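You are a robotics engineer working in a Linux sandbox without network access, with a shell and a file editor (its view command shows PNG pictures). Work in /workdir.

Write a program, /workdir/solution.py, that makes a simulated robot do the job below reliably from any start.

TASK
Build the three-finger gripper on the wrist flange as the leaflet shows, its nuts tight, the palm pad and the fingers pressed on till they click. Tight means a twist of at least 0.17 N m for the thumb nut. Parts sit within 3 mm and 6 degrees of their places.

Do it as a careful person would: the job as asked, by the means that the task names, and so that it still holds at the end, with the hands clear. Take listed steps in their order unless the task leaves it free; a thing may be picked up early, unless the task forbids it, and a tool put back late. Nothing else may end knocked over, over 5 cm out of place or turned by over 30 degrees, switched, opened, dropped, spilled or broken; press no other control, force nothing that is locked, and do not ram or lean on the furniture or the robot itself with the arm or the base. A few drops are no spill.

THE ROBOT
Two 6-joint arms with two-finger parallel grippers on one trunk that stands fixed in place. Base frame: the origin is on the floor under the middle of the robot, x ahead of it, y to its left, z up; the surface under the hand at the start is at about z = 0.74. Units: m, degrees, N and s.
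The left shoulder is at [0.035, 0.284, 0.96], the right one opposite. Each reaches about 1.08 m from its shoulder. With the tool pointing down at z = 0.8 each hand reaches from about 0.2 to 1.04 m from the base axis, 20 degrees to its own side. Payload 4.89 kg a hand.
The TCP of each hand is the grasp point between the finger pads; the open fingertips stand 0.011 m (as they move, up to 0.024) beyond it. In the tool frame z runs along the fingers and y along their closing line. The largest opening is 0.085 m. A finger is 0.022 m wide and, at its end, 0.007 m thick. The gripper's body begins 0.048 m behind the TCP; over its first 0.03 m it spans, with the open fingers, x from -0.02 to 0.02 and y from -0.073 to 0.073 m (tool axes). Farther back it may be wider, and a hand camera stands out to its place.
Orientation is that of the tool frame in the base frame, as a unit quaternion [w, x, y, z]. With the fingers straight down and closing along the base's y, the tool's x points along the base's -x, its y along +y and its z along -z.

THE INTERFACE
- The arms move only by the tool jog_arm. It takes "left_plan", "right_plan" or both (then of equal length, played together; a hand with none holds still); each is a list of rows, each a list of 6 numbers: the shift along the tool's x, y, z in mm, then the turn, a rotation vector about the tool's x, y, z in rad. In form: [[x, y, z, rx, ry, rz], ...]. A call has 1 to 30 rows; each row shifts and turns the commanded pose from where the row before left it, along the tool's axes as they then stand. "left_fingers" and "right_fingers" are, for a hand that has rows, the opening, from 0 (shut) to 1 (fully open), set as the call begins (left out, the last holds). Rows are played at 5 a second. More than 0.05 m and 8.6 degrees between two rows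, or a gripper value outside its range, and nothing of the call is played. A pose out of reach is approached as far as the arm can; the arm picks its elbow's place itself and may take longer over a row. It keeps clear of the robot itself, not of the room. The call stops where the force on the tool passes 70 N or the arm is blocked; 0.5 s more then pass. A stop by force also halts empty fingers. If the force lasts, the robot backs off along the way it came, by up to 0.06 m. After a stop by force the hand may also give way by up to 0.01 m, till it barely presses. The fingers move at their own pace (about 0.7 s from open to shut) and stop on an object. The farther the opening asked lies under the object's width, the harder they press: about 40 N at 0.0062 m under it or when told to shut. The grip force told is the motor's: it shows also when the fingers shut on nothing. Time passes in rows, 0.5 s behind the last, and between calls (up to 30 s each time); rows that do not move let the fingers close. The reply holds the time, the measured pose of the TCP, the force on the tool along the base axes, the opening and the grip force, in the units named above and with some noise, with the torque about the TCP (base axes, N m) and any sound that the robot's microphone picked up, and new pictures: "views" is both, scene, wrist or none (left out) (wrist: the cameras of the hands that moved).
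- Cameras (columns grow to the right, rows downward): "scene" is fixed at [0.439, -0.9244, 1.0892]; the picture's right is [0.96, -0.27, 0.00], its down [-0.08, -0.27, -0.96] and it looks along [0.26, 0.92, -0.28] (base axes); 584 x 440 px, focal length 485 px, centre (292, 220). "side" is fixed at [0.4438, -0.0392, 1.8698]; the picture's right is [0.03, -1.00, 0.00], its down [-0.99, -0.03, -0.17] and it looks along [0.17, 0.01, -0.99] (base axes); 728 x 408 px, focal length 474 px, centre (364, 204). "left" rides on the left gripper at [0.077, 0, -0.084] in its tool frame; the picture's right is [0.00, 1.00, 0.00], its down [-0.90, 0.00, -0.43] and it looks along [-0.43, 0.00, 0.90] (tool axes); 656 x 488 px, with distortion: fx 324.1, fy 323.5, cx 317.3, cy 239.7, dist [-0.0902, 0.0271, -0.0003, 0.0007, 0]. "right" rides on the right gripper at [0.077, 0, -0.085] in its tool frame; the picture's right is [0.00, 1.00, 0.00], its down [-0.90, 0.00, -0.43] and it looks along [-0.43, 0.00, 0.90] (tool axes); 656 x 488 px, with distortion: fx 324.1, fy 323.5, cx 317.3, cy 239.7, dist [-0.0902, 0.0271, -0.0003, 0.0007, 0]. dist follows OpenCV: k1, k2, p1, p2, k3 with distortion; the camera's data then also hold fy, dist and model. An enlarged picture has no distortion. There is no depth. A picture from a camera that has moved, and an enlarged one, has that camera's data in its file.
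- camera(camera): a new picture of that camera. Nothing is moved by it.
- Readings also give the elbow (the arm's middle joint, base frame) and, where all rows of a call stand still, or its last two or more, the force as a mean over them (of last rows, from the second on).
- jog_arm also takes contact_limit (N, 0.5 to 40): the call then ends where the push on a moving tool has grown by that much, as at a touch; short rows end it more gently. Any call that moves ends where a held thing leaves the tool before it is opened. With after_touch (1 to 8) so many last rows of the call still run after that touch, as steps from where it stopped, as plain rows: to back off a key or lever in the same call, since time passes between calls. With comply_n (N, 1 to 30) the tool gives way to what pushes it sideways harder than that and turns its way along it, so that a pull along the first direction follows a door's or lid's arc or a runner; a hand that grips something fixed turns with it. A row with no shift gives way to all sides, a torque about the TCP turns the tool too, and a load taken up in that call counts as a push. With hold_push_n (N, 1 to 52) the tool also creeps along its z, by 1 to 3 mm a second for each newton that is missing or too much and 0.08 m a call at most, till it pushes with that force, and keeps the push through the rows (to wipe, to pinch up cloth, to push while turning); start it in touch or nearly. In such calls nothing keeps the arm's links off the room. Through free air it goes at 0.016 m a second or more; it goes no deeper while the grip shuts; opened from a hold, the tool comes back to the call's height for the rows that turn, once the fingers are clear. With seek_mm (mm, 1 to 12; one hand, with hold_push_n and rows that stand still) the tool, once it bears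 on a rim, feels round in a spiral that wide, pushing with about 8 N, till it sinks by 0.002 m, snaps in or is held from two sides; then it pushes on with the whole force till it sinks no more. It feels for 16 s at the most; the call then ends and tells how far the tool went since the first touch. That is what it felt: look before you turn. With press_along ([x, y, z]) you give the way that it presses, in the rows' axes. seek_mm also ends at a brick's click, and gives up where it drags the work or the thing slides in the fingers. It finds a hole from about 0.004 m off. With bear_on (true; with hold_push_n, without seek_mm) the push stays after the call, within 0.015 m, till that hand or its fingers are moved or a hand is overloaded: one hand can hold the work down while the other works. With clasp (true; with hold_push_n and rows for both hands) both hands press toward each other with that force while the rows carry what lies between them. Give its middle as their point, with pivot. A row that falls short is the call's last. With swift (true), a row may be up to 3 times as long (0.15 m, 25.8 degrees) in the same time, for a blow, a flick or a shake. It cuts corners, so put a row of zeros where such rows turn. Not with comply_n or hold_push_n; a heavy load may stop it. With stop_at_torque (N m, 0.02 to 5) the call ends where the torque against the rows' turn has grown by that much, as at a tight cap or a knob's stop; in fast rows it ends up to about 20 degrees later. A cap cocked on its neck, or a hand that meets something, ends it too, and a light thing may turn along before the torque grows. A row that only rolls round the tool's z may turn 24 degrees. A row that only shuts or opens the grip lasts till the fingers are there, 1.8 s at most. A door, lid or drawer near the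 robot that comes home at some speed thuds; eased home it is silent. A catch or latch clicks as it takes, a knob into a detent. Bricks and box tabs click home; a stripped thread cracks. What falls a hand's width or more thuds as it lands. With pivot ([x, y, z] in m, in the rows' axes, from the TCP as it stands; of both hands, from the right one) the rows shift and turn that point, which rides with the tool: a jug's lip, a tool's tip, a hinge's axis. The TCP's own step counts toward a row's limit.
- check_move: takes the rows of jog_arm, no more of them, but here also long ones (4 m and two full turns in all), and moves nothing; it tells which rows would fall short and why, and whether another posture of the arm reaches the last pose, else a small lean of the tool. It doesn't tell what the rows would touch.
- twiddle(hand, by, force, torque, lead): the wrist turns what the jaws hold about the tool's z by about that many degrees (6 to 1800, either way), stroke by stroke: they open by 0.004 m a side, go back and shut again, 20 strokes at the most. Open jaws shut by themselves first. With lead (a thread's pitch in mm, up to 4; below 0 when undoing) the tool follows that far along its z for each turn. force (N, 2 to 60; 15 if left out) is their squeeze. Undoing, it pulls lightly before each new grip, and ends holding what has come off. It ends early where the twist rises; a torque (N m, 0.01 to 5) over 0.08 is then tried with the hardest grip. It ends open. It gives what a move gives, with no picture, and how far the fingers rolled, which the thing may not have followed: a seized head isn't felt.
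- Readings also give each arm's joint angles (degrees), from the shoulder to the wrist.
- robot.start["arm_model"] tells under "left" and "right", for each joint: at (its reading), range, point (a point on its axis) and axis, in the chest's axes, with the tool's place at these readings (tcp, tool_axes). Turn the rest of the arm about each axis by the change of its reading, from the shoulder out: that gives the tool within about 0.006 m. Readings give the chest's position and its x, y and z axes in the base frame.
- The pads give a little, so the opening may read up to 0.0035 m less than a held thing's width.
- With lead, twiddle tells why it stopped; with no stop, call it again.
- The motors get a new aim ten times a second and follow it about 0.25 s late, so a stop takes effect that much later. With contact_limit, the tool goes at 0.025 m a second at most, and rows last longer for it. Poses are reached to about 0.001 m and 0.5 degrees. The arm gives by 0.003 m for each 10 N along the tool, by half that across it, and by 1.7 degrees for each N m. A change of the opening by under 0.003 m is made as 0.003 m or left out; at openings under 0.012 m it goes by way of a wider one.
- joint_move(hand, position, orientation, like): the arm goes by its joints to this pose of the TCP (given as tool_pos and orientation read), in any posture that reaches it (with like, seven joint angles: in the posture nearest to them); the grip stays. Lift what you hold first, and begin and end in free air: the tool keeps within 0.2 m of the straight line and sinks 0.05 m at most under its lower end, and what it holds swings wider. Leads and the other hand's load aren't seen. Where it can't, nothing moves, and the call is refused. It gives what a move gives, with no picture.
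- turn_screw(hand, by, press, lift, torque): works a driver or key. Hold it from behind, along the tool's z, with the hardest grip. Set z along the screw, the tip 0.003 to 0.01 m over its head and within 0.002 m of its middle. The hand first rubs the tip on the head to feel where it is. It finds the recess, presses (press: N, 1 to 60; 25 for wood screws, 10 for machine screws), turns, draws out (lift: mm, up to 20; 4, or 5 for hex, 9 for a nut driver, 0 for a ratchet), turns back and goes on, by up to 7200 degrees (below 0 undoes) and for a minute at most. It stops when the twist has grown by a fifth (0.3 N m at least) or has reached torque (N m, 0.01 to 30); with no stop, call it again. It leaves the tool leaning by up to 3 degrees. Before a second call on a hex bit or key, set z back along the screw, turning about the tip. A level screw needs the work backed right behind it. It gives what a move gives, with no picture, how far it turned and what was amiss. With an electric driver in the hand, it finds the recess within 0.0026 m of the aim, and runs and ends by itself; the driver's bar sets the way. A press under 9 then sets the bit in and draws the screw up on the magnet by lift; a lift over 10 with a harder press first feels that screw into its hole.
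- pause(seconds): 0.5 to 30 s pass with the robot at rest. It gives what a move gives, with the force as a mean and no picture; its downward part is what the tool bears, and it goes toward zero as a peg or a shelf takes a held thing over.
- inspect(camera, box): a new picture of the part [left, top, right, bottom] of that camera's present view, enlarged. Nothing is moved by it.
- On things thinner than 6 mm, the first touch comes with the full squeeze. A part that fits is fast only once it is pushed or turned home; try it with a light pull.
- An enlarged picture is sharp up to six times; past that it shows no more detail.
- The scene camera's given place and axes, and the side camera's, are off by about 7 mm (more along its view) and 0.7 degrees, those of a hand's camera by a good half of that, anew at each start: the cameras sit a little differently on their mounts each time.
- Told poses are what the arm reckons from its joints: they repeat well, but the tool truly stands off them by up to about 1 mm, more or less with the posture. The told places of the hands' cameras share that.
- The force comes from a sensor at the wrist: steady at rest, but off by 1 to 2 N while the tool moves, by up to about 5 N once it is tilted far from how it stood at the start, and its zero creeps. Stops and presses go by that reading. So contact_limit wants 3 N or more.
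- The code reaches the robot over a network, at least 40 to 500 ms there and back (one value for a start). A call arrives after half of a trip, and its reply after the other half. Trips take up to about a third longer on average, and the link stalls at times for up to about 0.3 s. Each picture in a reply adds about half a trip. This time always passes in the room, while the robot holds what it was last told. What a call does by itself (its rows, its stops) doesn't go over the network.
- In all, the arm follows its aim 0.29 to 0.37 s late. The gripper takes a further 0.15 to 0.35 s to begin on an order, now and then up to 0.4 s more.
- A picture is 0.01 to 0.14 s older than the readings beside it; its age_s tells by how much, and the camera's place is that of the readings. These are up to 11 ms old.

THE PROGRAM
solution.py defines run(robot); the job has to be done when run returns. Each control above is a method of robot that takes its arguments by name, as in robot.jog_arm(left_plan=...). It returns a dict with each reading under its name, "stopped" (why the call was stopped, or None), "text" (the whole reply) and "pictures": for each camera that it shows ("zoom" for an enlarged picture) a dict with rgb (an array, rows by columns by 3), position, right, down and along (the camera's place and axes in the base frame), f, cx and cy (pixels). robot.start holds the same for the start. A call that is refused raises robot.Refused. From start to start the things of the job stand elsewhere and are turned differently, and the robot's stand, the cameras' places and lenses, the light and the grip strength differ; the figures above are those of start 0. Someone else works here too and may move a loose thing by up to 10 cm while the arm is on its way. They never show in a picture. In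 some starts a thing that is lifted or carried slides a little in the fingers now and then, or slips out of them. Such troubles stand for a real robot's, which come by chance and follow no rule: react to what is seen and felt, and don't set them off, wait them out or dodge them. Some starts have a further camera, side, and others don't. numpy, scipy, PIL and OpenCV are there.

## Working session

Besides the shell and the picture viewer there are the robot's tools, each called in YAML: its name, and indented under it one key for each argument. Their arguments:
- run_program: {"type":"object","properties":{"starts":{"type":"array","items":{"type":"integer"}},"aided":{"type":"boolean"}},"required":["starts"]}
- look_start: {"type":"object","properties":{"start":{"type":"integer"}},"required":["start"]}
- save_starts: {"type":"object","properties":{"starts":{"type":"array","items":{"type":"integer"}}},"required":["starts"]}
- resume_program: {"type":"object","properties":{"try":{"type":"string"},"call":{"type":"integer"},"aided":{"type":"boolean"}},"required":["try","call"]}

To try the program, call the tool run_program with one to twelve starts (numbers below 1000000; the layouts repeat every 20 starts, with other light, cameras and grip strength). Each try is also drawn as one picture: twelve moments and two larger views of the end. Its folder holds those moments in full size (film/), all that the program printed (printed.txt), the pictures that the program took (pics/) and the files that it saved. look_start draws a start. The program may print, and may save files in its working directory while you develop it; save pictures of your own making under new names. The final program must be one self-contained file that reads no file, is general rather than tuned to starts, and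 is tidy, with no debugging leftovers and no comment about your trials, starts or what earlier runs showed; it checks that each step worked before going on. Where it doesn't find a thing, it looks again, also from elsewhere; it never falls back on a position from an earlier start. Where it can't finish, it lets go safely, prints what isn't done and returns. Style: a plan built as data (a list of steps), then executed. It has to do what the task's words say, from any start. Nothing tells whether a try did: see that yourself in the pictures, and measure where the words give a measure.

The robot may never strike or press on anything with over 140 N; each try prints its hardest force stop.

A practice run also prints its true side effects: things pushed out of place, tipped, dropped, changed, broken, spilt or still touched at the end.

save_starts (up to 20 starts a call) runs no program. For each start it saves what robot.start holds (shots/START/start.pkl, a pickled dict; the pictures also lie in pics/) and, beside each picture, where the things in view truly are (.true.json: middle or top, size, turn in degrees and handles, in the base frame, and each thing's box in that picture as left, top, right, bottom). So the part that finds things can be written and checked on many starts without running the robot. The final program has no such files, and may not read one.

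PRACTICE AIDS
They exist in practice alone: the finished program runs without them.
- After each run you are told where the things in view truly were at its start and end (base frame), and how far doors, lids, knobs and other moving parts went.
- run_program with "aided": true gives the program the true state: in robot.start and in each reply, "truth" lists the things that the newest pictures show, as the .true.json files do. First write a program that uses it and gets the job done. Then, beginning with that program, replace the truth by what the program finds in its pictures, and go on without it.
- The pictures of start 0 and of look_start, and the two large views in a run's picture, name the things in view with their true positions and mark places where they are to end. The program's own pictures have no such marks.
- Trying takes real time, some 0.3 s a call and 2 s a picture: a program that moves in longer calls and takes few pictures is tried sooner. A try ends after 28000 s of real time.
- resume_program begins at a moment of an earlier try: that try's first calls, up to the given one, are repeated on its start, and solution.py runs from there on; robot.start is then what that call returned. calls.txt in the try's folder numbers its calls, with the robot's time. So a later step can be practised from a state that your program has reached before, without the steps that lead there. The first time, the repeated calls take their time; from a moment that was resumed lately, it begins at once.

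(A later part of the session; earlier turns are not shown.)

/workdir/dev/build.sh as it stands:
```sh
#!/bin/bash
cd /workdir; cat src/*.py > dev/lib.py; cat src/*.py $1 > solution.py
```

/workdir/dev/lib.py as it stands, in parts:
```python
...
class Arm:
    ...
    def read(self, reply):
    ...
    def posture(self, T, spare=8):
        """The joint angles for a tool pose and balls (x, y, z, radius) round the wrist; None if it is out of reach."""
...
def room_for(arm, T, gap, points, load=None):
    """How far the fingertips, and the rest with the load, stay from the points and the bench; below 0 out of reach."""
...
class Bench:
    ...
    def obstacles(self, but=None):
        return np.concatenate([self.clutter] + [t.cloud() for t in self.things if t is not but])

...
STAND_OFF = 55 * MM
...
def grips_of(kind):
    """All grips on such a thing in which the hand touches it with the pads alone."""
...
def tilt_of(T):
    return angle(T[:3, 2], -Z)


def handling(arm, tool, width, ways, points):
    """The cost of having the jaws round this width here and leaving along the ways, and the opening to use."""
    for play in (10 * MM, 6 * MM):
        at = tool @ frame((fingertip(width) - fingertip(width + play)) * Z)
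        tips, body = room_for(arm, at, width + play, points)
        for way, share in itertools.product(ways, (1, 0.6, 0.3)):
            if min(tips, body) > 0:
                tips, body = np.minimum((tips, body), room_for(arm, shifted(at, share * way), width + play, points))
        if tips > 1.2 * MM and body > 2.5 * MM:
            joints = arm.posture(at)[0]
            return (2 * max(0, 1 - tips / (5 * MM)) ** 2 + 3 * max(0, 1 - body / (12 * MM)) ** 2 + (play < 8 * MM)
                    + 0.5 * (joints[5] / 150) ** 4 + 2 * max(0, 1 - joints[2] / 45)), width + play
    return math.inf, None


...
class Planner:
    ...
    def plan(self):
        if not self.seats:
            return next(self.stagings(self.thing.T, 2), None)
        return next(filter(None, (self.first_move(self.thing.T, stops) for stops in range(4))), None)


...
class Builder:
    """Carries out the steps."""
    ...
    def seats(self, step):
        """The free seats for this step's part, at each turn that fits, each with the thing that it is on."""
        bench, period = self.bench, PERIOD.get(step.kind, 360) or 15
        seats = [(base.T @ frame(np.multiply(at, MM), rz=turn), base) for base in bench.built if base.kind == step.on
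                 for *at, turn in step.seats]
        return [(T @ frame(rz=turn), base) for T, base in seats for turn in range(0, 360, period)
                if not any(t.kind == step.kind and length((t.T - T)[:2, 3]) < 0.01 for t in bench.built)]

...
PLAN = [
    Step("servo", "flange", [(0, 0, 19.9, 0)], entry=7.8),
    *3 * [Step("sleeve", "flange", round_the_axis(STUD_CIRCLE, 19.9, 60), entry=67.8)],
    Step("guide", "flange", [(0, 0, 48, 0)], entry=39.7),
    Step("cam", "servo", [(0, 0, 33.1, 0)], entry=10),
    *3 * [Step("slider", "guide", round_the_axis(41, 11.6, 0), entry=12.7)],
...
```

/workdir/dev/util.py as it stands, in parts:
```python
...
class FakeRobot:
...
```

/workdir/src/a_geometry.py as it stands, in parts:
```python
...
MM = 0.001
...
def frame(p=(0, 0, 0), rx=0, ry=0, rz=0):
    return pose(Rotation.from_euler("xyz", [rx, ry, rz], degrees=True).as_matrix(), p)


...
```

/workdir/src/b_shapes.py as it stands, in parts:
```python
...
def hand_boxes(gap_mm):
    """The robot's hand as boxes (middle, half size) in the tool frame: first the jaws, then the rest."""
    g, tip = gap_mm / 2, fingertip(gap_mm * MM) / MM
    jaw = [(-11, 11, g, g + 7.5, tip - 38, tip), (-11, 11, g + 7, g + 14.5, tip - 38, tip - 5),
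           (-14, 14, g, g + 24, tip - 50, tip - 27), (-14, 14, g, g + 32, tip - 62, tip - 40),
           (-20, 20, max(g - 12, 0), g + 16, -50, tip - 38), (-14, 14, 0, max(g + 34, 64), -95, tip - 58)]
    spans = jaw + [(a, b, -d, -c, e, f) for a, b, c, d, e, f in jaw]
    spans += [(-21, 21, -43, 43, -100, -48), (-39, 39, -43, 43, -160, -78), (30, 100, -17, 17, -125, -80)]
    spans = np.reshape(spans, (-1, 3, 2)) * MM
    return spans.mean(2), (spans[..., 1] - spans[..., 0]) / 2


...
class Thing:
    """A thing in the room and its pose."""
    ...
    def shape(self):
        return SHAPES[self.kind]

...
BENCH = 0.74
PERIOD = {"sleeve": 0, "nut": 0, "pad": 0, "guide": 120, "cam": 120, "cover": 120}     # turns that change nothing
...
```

```bash
cd /workdir; cat > /tmp/s.py <<'E'
import sys; sys.path.insert(0,'/workdir/dev')
from util import *
B=Builder(FakeRobot(0),PLAN); b=B.bench; b.built=[Thing('flange',frame((.675,-.01,BENCH)))]; arm=b.arms[0]
for step in PLAN:
    pts=b.obstacles(); res=[]; t0=time.time()
    for T,_ in B.seats(step)[:24]:
        for g in grips_of(step.kind):
            if g.builds and (PERIOD.get(step.kind)!=0 or abs(g.T[1,1]-1)<1e-3):
                tool=T@g.T; c,o=handling(arm,tool,g.width,[-STAND_OFF*tool[:3,2],(step.entry*MM+.015)*Z],pts)
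                res.append((round(c+g.cost,2),o and round((o-g.width)*1e3),round(g.width*1e3),round(tilt_of(tool)),round(g.cost,1),(np.array(room_for(arm,tool,g.width+.006,pts))*1e3).round(1).tolist(),T))
    res.sort(key=lambda r:r[0]); print(step.kind,len(res),sum(r[0]<99 for r in res),[tuple(map(str,r[:6])) for r in res[:1]+res[len(res)//3:][:1]],round((time.time()-t0)/len(res)*1e3,1),'ms')
    b.built.append(Thing(step.kind,res[0][6]))
E
timeout 300 python3 /tmp/s.py | tr -d "'"
```

```text
servo 6 6 [(1.58, 10, 28, 0, 0.0, [4.8, 5.2]), (2.18, 10, 28, 0, 0.0, [4.8, 5.2])] 52.2 ms
sleeve 72 0 [(inf, None, 18, 0, 0.0, [4.9, 0.0]), (inf, None, 18, 0, 0.0, [1.1, 0.0])] 19.7 ms
sleeve 72 0 [(inf, None, 18, 0, 0.0, [8.1, 0.0]), (inf, None, 18, 0, 0.0, [8.2, 0.0])] 4.4 ms
sleeve 72 0 [(inf, None, 18, 0, 0.0, [4.9, 0.0]), (inf, None, 18, 0, 0.0, [4.8, 0.0])] 5.0 ms
guide 54 54 [(0.49, 10, 32, 0, 0.0, [12.3, 7.2]), (1.11, 10, 32, 0, 0.0, [11.3, 7.2])] 10.9 ms
cam 216 198 [(0.64, 10, 22, 0, 0.0, [7.9, 7.0]), (1.64, 10, 22, 0, 0.4, [8.0, 6.0])] 13.8 ms
slider 60 42 [(0.71, 10, 14, 0, 0.4, [3.1, 20.0]), (1.53, 10, 14, 15, 0.4, [1.6, 20.0])] 16.5 ms
slider 40 32 [(0.72, 10, 14, 0, 0.4, [3.1, 20.0]), (1.52, 10, 14, 0, 1.5, [5.5, 20.0])] 14.2 ms
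slider 20 16 [(0.74, 10, 14, 0, 0.4, [3.1, 20.0]), (1.52, 10, 14, 0, 1.5, [5.5, 20.0])] 14.3 ms
cover 216 198 [(0.0, 10, 20, 0, 0.0, [7.2, 15.4]), (0.38, 10, 20, 0, 0.4, [7.4, 17.8])] 12.8 ms
nut 72 66 [(0.0, 10, 23, 0, 0.0, [5.9, 20.0]), (0.38, 10, 23, 0, 0.4, [8.4, 20.0])] 21.0 ms
nut 72 66 [(0.0, 10, 23, 0, 0.0, [5.9, 18.5]), (0.38, 10, 23, 0, 0.4, [8.1, 20.0])] 12.6 ms
nut 72 66 [(0.0, 10, 23, 0, 0.0, [5.9, 18.7]), (0.38, 10, 23, 0, 0.4, [7.5, 20.0])] 13.5 ms
pad 72 66 [(0.33, 10, 31, 0, 0.0, [4.1, 18.4]), (1.77, 10, 31, 0, 1.5, [4.3, 20.0])] 27.1 ms
finger 18 18 [(0.0, 10, 17, 0, 0.0, [20.0, 20.0]), (0.39, 10, 17, 0, 0.0, [20.0, 20.0])] 25.0 ms
finger 12 12 [(0.0, 10, 17, 0, 0.0, [20.0, 20.0]), (0.43, 10, 17, 0, 0.4, [20.0, 20.0])] 12.4 ms
finger 6 6 [(0.06, 10, 17, 0, 0.0, [20.0, 20.0]), (0.43, 10, 17, 0, 0.4, [20.0, 20.0])] 13.4 ms
```

```bash
cd /workdir; python3 - <<'E'
s=open('src/b_shapes.py').read()
s=s.replace("(-20, 20, max(g - 12, 0), g + 16, -50, tip - 38), (-14, 14, 0, max(g + 34, 64), -95, tip - 58)]","(-20, 20, min(g, 9), g + 16, -50, tip - 38), (-14, 14, 12, max(g + 34, 64), -95, tip - 58)]")
open('src/b_shapes.py','w').write(s)
s=open('src/f_grips.py').read()
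s=s.replace('''    for play in (10 * MM, 6 * MM):
''','''    if arm.posture(tool) is None:
        return math.inf, None
    rel = points - tool[:3, 3]
    points = points[np.linalg.norm(rel[:, :2], axis=1) < 0.1 + 1.3 * (points[:, 2] - BENCH)]
    for play in (10 * MM, 6 * MM):
''')
s=s.replace('''        return next(filter(None,''','''        return next(filter(None,''')
open('src/f_grips.py','w').write(s)
E
cat src/*.py > dev/lib.py; export NOBUILD=1 OMP_NUM_THREADS=1 OPENBLAS_NUM_THREADS=1; (timeout 500 python3 dev/plantest.py 0 1 2 3 4 5 6 7 8 9 > /tmp/o1 2>&1 & timeout 500 python3 dev/plantest.py 10 11 12 13 14 15 16 17 18 19 > /tmp/o2 2>&1; wait); tail -n +2 /tmp/o1 /tmp/o2
```

```text
==> /tmp/o1 <==
0  ser:L0 sle:L0 sle:L0 sle:L0 gui:L0 cam:L0 sli:R11>L35 sli:R19 sli:R34 cov:R0 nut:R0 nut:R0 nut:R0 pad:R0 fin:R22>R28>L47>L0 fin:L47>L0 fin:R46>L0 14s
1  ser:L0 sle:L0 sle:L0 sle:L0 gui:L0 cam:L0 sli:R1 sli:L16 sli:R34 cov:R0 nut:R0 nut:R0 nut:R0 pad:R0 fin:R44>L0 fin:R47>R0 fin:R7>L47>L0 12s
2  ser:L0 sle:L0 sle:L0 sle:L0 gui:L0 cam:L0 sli:R31 sli:R35 sli:L30>L35 cov:R0 nut:R0 nut:R0 nut:R0 pad:R0 fin:R45>R0 fin:L46>L0 fin:FAIL 19s
3  ser:L0 sle:L0 sle:L0 sle:L0 gui:L0 cam:L0 sli:L34 sli:L34 sli:R34 cov:R0 nut:R0 nut:R0 nut:R0 pad:R0 fin:R28>R47>R0 fin:R47>R0 fin:R46>R0 12s
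4  ser:L0 sle:L0 sle:L0 sle:L0 gui:L0 cam:L0 sli:R35 sli:R34 sli:R11>R35 cov:R0 nut:R0 nut:R0 nut:R0 pad:R0 fin:R45>R0 fin:R47>R0 fin:FAIL 18s
5  ser:R0 sle:L0 sle:L0 sle:L0 gui:L0 cam:L0 sli:R7 sli:R19 sli:R34 cov:R0 nut:R0 nut:R0 nut:R0 pad:R0 fin:L6>L47>L0 fin:R46>R0 fin:R51>R0 13s
6  ser:L0 sle:L0 sle:L0 sle:L0 gui:L0 cam:L0 sli:R34 sli:R35 sli:L29>L35 cov:R0 nut:R0 nut:R0 nut:R0 pad:R0 fin:R46>L0 fin:R2>R47>R0 fin:R48>R0 12s
7  ser:L0 sle:L0 sle:L0 sle:L0 gui:L0 cam:L0 sli:L34 sli:L34 sli:R35 cov:R0 nut:R0 nut:R0 nut:R15>R0 pad:R0 fin:R46>L0 fin:L46>L0 fin:R45>R0 12s
8  ser:L0 sle:L0 sle:L0 sle:L0 gui:L0 cam:L0 sli:R34 sli:R34 sli:R34 cov:R0 nut:R0 nut:R0 nut:FAIL pad:R0 fin:R2>L47>L0 fin:R47>R0 fin:R46>R0 17s
9  ser:L0 sle:L0 sle:L0 sle:L0 gui:L0 cam:L0 sli:L20 sli:L35 sli:R34 cov:R0 nut:R0 nut:R0 nut:R0 pad:R0 fin:L15>L47>L0 fin:L45>L0 fin:R2>L47>L0 14s

==> /tmp/o2 <==
10  ser:R0 sle:L0 sle:L0 sle:L0 gui:L0 cam:L0 sli:L35 sli:R34 sli:R34 cov:R0 nut:R0 nut:R0 nut:R0 pad:R0 fin:R6>L47>L0 fin:R47>R0 fin:R3>R47>R0 13s
11  ser:L0 sle:L0 sle:L0 sle:L0 gui:L0 cam:L0 sli:R34 sli:R34 sli:R34 cov:R0 nut:R0 nut:R0 nut:R0 pad:R0 fin:R9>L47>L0 fin:R46>R0 fin:R4>R47>R0 16s
12  ser:R0 sle:L0 sle:L0 sle:L0 gui:L0 cam:L0 sli:L33 sli:L35 sli:R34 cov:R0 nut:R0 nut:R0 nut:R0 pad:R0 fin:R2>L47>L0 fin:R47>R0 fin:R46>R0 12s
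13  ser:L0 sle:L0 sle:L0 sle:L0 gui:L0 cam:L0 sli:L0 sli:L34 sli:L34 cov:R0 nut:R0 nut:R0 nut:R0 pad:R0 fin:R2>L47>L0 fin:R46>R0 fin:R47>L0 14s
14  ser:L0 sle:L0 sle:L0 sle:L0>R0 gui:L0 cam:L0 sli:R5 sli:R33 sli:R34 cov:R0 nut:L0 nut:R0 nut:R30>R0 pad:R30>R0 fin:R47>R0 fin:R47>R0 fin:FAIL 23s
15  ser:L0 sle:L0 sle:L0 sle:L30>L0 gui:L0 cam:L0 sli:L28 sli:R35 sli:R34 cov:R0 nut:R0 nut:R0 nut:R0 pad:R0 fin:R46>L0 fin:R46>L0 fin:R44>R0 14s
16  ser:L0 sle:L0 sle:L0 sle:L0 gui:L0 cam:L0 sli:L34 sli:R37 sli:R33 cov:R0 nut:R0 nut:R0 nut:R15>L0 pad:R0 fin:R14>R46>L0 fin:L47>L0 fin:R46>L0 13s
17  ser:L0 sle:L15>L0 sle:L0 sle:L0 gui:L0 cam:L0 sli:L14 sli:L35 sli:R35 cov:R0 nut:L0 nut:R0 nut:R15>R0 pad:R0 fin:L23>L1>L47>L0 fin:L47>L0 fin:R46>R0 14s
18  ser:L0 sle:L0 sle:L0 sle:L0 gui:L0 cam:L0 sli:R30>L9 sli:L34 sli:R34 cov:R0 nut:R0 nut:R0 nut:R0 pad:R0 fin:L50>L0 fin:R47>L0 fin:R46>L0 13s
19  ser:L0 sle:L0 sle:L0 sle:L0 gui:L0 cam:L0 sli:L34 sli:R19 sli:R34 cov:R0 nut:L0 nut:R0 nut:R0 pad:R0 fin:L44>L0 fin:L1>L47>L0 fin:R47>R0 12s
```

```bash
cd /workdir; dev/build.sh dev/harness.py
```

```text
(no output)
```

run_program:
  starts: [20,39]

```text
start 20: the program ran to its end; ended at 301 s after 132 calls; force stops 0; side effects: gr guide is still touched; picture: runs/013_start20/film.png
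truly, at the start (base frame, m): servo motor middle [0.76, 0.278, 0.761], turned -52.0 degrees; spacer sleeve middle [0.648, 0.22, 0.754], turned 179.0 degrees; spacer sleeve middle [0.572, 0.144, 0.754], turned -96.0 degrees; spacer sleeve middle [0.666, 0.262, 0.754], turned 47.0 degrees; guide plate middle [0.773, 0.147, 0.752], turned -172.0 degrees; cam disc middle [0.717, 0.366, 0.749], turned 161.0 degrees; finger slider middle [0.565, -0.4, 0.756], turned 123.0 degrees; finger slider middle [0.965, -0.328, 0.756], turned 94.0 degrees; finger slider middle [0.955, -0.219, 0.756], turned -96.0 degrees; cover plate middle [0.819, -0.183, 0.751], turned -13.0 degrees; thumb nut middle [0.846, -0.044, 0.749], turned -114.0 degrees; thumb nut middle [0.751, -0.381, 0.749], turned 15.0 degrees; thumb nut middle [0.553, -0.161, 0.749], turned -168.0 degrees; palm pad middle [0.84, -0.314, 0.748], turned -80.0 degrees; gripper finger middle [0.6, -0.01, 0.75], turned 98.0 degrees; gripper finger middle [0.619, -0.104, 0.753], turned -82.0 degrees
truly, at the end (base frame, m): servo motor middle [0.737, -0.009, 0.781], turned -90.0 degrees; spacer sleeve middle [0.749, -0.051, 0.774], turned 118.0 degrees; spacer sleeve middle [0.677, -0.01, 0.774], turned -93.0 degrees; spacer sleeve middle [0.749, 0.032, 0.774], turned -19.0 degrees; guide plate middle [0.725, -0.009, 0.856], turned 150.0 degrees; cam disc middle [0.717, 0.366, 0.749], turned 161.0 degrees; finger slider middle [0.565, -0.4, 0.756], turned 123.0 degrees; finger slider middle [0.965, -0.328, 0.756], turned 94.0 degrees; finger slider middle [0.955, -0.219, 0.756], turned -96.0 degrees; cover plate middle [0.819, -0.183, 0.751], turned -13.0 degrees; thumb nut middle [0.846, -0.044, 0.749], turned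 -114.0 degrees; thumb nut middle [0.751, -0.381, 0.749], turned 15.0 degrees; thumb nut middle [0.553, -0.161, 0.749], turned -168.0 degrees; palm pad middle [0.84, -0.314, 0.748], turned -80.0 degrees; gripper finger middle [0.6, -0.01, 0.75], turned 98.0 degrees; gripper finger middle [0.619, -0.104, 0.753], turned -82.0 degrees
guide: it does not sit in the jaws as it should
", line 1286, in do
    self.build_in(move.arm, step)
    ~~~~~~~~~~~~~^^^^^^^^^^^^^^^^
  File "solution.py", line 1389, in build_in
    self.measure_load(arm)
    ~~~~~~~~~~~~~~~~~^^^^^
  File "solution.py", line 1357, in measure_load
    raise Trouble("it does not sit in the jaws as it should")
<run_path>.Trouble: it does not sit in the jaws as it should

During handling of the above exception, another exception occurred:

Traceback (most recent call last):
  File "solution.py", line 1481, in run
    _run(R())
    ~~~~^^^^^
  File "solution.py", line 1443, in run
    builder.do(step)
    ~~~~~~~~~~^^^^^^
  File "solution.py", line 1293, in do
    raise GiveUp("dev")
<run_path>.GiveUp: dev

real 241 s cpu 65

start 39: the program ran to its end; ended at 167 s after 84 calls; force stops 0; side effects: none; picture: runs/013_start39/film.png
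truly, at the start (base frame, m): servo motor middle [0.729, 0.195, 0.761], turned 14.0 degrees; spacer sleeve middle [0.538, 0.233, 0.754], turned 99.0 degrees; spacer sleeve middle [0.536, 0.096, 0.754], turned 69.0 degrees; spacer sleeve middle [0.463, 0.415, 0.754], turned -137.0 degrees; guide plate middle [0.622, 0.388, 0.752], turned -59.0 degrees; cam disc middle [0.442, 0.322, 0.749], turned 71.0 degrees; finger slider middle [0.787, 0.044, 0.756], turned 136.0 degrees; finger slider middle [0.506, -0.288, 0.756], turned -153.0 degrees; finger slider middle [0.518, 0.012, 0.756], turned -89.0 degrees; cover plate middle [0.701, -0.054, 0.751], turned -174.0 degrees; thumb nut middle [0.766, -0.199, 0.749], turned -40.0 degrees; thumb nut middle [0.644, -0.153, 0.749], turned 166.0 degrees; thumb nut middle [0.774, 0.103, 0.749], turned 2.0 degrees; palm pad middle [0.751, -0.274, 0.748], turned 159.0 degrees; gripper finger middle [0.777, 0.176, 0.75], turned 57.0 degrees; gripper finger middle [0.466, 0.101, 0.75], turned 132.0 degrees
truly, at the end (base frame, m): servo motor middle [0.637, 0.09, 0.781], turned -90.0 degrees; spacer sleeve middle [0.538, 0.233, 0.754], turned 99.0 degrees; spacer sleeve middle [0.475, 0.162, 0.754], turned 93.0 degrees; spacer sleeve middle [0.463, 0.415, 0.754], turned -137.0 degrees; guide plate middle [0.622, 0.388, 0.752], turned -59.0 degrees; cam disc middle [0.442, 0.322, 0.749], turned 71.0 degrees; finger slider middle [0.787, 0.044, 0.756], turned 136.0 degrees; finger slider middle [0.506, -0.288, 0.756], turned -153.0 degrees; finger slider middle [0.518, 0.012, 0.756], turned -89.0 degrees; cover plate middle [0.701, -0.054, 0.751], turned -174.0 degrees; thumb nut middle [0.766, -0.199, 0.749], turned -40.0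 degrees; thumb nut middle [0.644, -0.153, 0.749], turned 166.0 degrees; thumb nut middle [0.774, 0.103, 0.749], turned 2.0 degrees; palm pad middle [0.751, -0.274, 0.748], turned 159.0 degrees; gripper finger middle [0.777, 0.176, 0.75], turned 57.0 degrees; gripper finger middle [0.466, 0.101, 0.75], turned 132.0 degrees
sleeve: it is no longer where it was
Traceback (most recent call last):
  File "solution.py", line 1284, in do
    self.take(thing, move)
    ~~~~~~~~~^^^^^^^^^^^^^
  File "solution.py", line 1318, in take
    raise Trouble("it is no longer where it was")
<run_path>.Trouble: it is no longer where it was

During handling of the above exception, another exception occurred:

Traceback (most recent call last):
  File "solution.py", line 1481, in run
    _run(R())
    ~~~~^^^^^
  File "solution.py", line 1443, in run
    builder.do(step)
    ~~~~~~~~~~^^^^^^
  File "solution.py", line 1293, in do
    raise GiveUp("dev")
<run_path>.GiveUp: dev

real 166 s cpu 67
```

```bash
cd /workdir; cat > dev/dm.py <<'E'
import sys,glob,cv2,numpy as np
# dm.py rundir cols scale pattern...
d=sys.argv[1]; cols=int(sys.argv[2]); sc=float(sys.argv[3])
F=[f for p in sys.argv[4:] for f in sorted(glob.glob(f'/workdir/runs/{d}/{p}.jpg'))]
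ims=[cv2.resize(cv2.imread(f),None,fx=sc,fy=sc,interpolation=cv2.INTER_AREA) for f in F]
h=max(i.shape[0] for i in ims); w=max(i.shape[1] for i in ims)
W=np.zeros((h*((len(ims)+cols-1)//cols),w*cols,3),np.uint8)
for k,i in enumerate(ims): W[k//cols*h:k//cols*h+i.shape[0],k%cols*w:k%cols*w+i.shape[1]]=i
cv2.imwrite('/tmp/a.png',W)
E
grep -v '^ \|^Trace\|^$' runs/013_start20/log.txt | cut -c1-260; python3 dev/dm.py 013_start20 4 0.72 '*sight_servo' '*load_servo' '*_built_servo' 'd01[0-9]_*sleeve' '*guide' | head; ls runs/013_start20/*.jpg | wc -l
```

```text
[57]    sight finger 0.90 moved [-0.5  0.2  0.3  0.8 -0.6  0.6]
[59]    sight guide 0.82 moved [-0.3  0.3  0.5 -0.1  0.6 -0.5]
[59] servo: left builds=True tilt 0/0 w 28 at [0.761 0.278 0.763] t 77.7 144.9
[61]    sight servo 0.93 moved [-0.   0.1 -1.1 -0.1  0.2  0.4]
[63]    at grasp [ 0.   0.7 -0.1 -0.  -0.   0.2] [ 0.6 -0.1  0. ]
[65]    gap 0.0281 [0.33 0.28 0.49] 28.7
[68]    load 0.93 [ 0.3 -0.   0.5 -0.  -0.2  0.3]
[69]    stack 0.75 [ 0.15 -0.03 -0.15]
[71]    lowered False [0.42 0.52 6.28] [ 0.1 -0.8 -1. ] clock: 169.0
left_tool_pos: [0.7269, -0.0095, 0.8026]
left_orientation: [0.001, -0.001, 1.0, -0.001]
left_ft_force: [0.1, -0.8, -1.0]
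left_ft_torque: [0.03, 0.04, 0.0]
left_finger_gap: 0.0281
left_gri
[75]    stack 0.79 [ 0.28 -0.05 -0.1 ]
[75]    built 0.812505721879777 [-1.   0.2  1.5 -0.3  0.6  0.2]
[75] sleeve: left builds=True tilt 5/0 w 18 at [0.571 0.145 0.754] t 77.7 174.0
[77]    sight sleeve 0.86 moved [ 2.4 -0.9  0.8 -2.1 -5.2 -2.8]
[79]    at grasp [ 0.2  0.1 -1.3 -0.1  0.2 -0.2] [ 0.1 -0.2  0.2]
[81]    gap 0.0181 [ 0.24 -0.18  0.33] 29.1
[84]    load 0.94 [-0.2  0.1  1.1 -0.3 -0.4  0.1]
[85]    stack 0.74 [ 0.19 -0.1  -0.13]
[87]    lowered False [ 0.02 -0.    1.21] [ 0.5 -0.1  1.5] clock: 205.0
left_tool_pos: [0.6772, -0.0099, 0.7976]
left_orientation: [-0.005, 0.131, 0.991, -0.001]
left_ft_force: [0.5, -0.1, 1.5]
left_ft_torque: [-0.01, 0.03, 0.01]
left_finger_gap: 0.0181
left_
[91]    stack 0.59 [0.09 0.27 1.05]
[91]    built 0.864816640046645 [ 0.1 -0.3 -0.4  0.   0.1 -0.2]
[91] sleeve: left builds=True tilt 7/0 w 18 at [0.648 0.221 0.754] t 77.7 210.4
[93]    sight sleeve 0.88 moved [-0.  -3.4  1.8 -6.9 -1.6 -2. ]
[95]    at grasp [ 0.5 -0.   0.3  0.   0.  -0.1] [0.6 0.2 0.5]
[97]    gap 0.0181 [0.64 0.06 0.76] 29.2
[100]    load 0.88 [-0.4  0.  -0.1  0.1 -0.3  0.1]
[101]    stack 0.68 [0.32 0.24 0.06]
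[103]    lowered False [-0.05  0.78  0.79] [0.9 0.3 1.2] clock: 240.4
left_tool_pos: [0.749, -0.0503, 0.7963]
left_orientation: [0.001, 0.608, 0.794, 0.001]
left_ft_force: [0.9, 0.3, 1.2]
left_ft_torque: [-0.08, 0.1, 0.01]
left_finger_gap: 0.0181
left_gripp
[107]    stack 0.66 [0.43 0.26 0.23]
[107]    built 0.8424761106377332 [ 0.1  0.3 -0.8  0.4  0.2 -0.2]
[107] sleeve: left builds=True tilt 8/0 w 18 at [0.665 0.263 0.754] t 77.7 245.7
[109]    sight sleeve 0.86 moved [ 2.2 -2.5  1.4 -5.  -6.5 -2.3]
[111]    at grasp [-0.  -0.3 -1.3 -0.2  0.3  0.3] [0.5 0.2 0.7]
[113]    gap 0.0181 [0.77 0.22 0.5 ] 29.2
[116]    load 0.95 [ 0.1  0.   1.   0.4 -0.7  0.1]
[117]    stack 0.64 [-0.5   0.13 -0.26]
[119]    lowered False [-0.06  0.04  1.49] [ 1.2 -0.1  1.4] clock: 276.1
left_tool_pos: [0.7485, 0.0313, 0.7977]
left_orientation: [-0.005, 0.609, 0.793, 0.008]
left_ft_force: [1.2, -0.1, 1.4]
left_ft_torque: [0.0, 0.12, 0.0]
left_finger_gap: 0.0181
left_gripp
[123]    stack 0.66 [-0.12 -0.05 -0.13]
[123]    built 0.7877260172812447 [-0.1 -0.3 -0.2 -0.1  0.3 -0.6]
[123] guide: left builds=True tilt 0/0 w 32 at [0.773 0.147 0.753] t 77.7 281.1
[125]    sight guide 0.88 moved [-0.1 -0.3 -0.1 -0.1  0.2  0.1]
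[127]    at grasp [ 0.   0.4  0.3  0.1 -0.1  0.1] [ 1.  -0.1 -0.1]
[129]    gap 0.0321 [0.83 0.07 0.54] 28.9
[132]    load 0.00 [-0.3 -0.1 -0.1 -0.1 -0.1  0.1]
[132] guide: it does not sit in the jaws as it should
[132] ", line 1286, in do
<run_path>.Trouble: it does not sit in the jaws as it should
During handling of the above exception, another exception occurred:
<run_path>.GiveUp: dev
[132] real 241 s cpu 65
24
```

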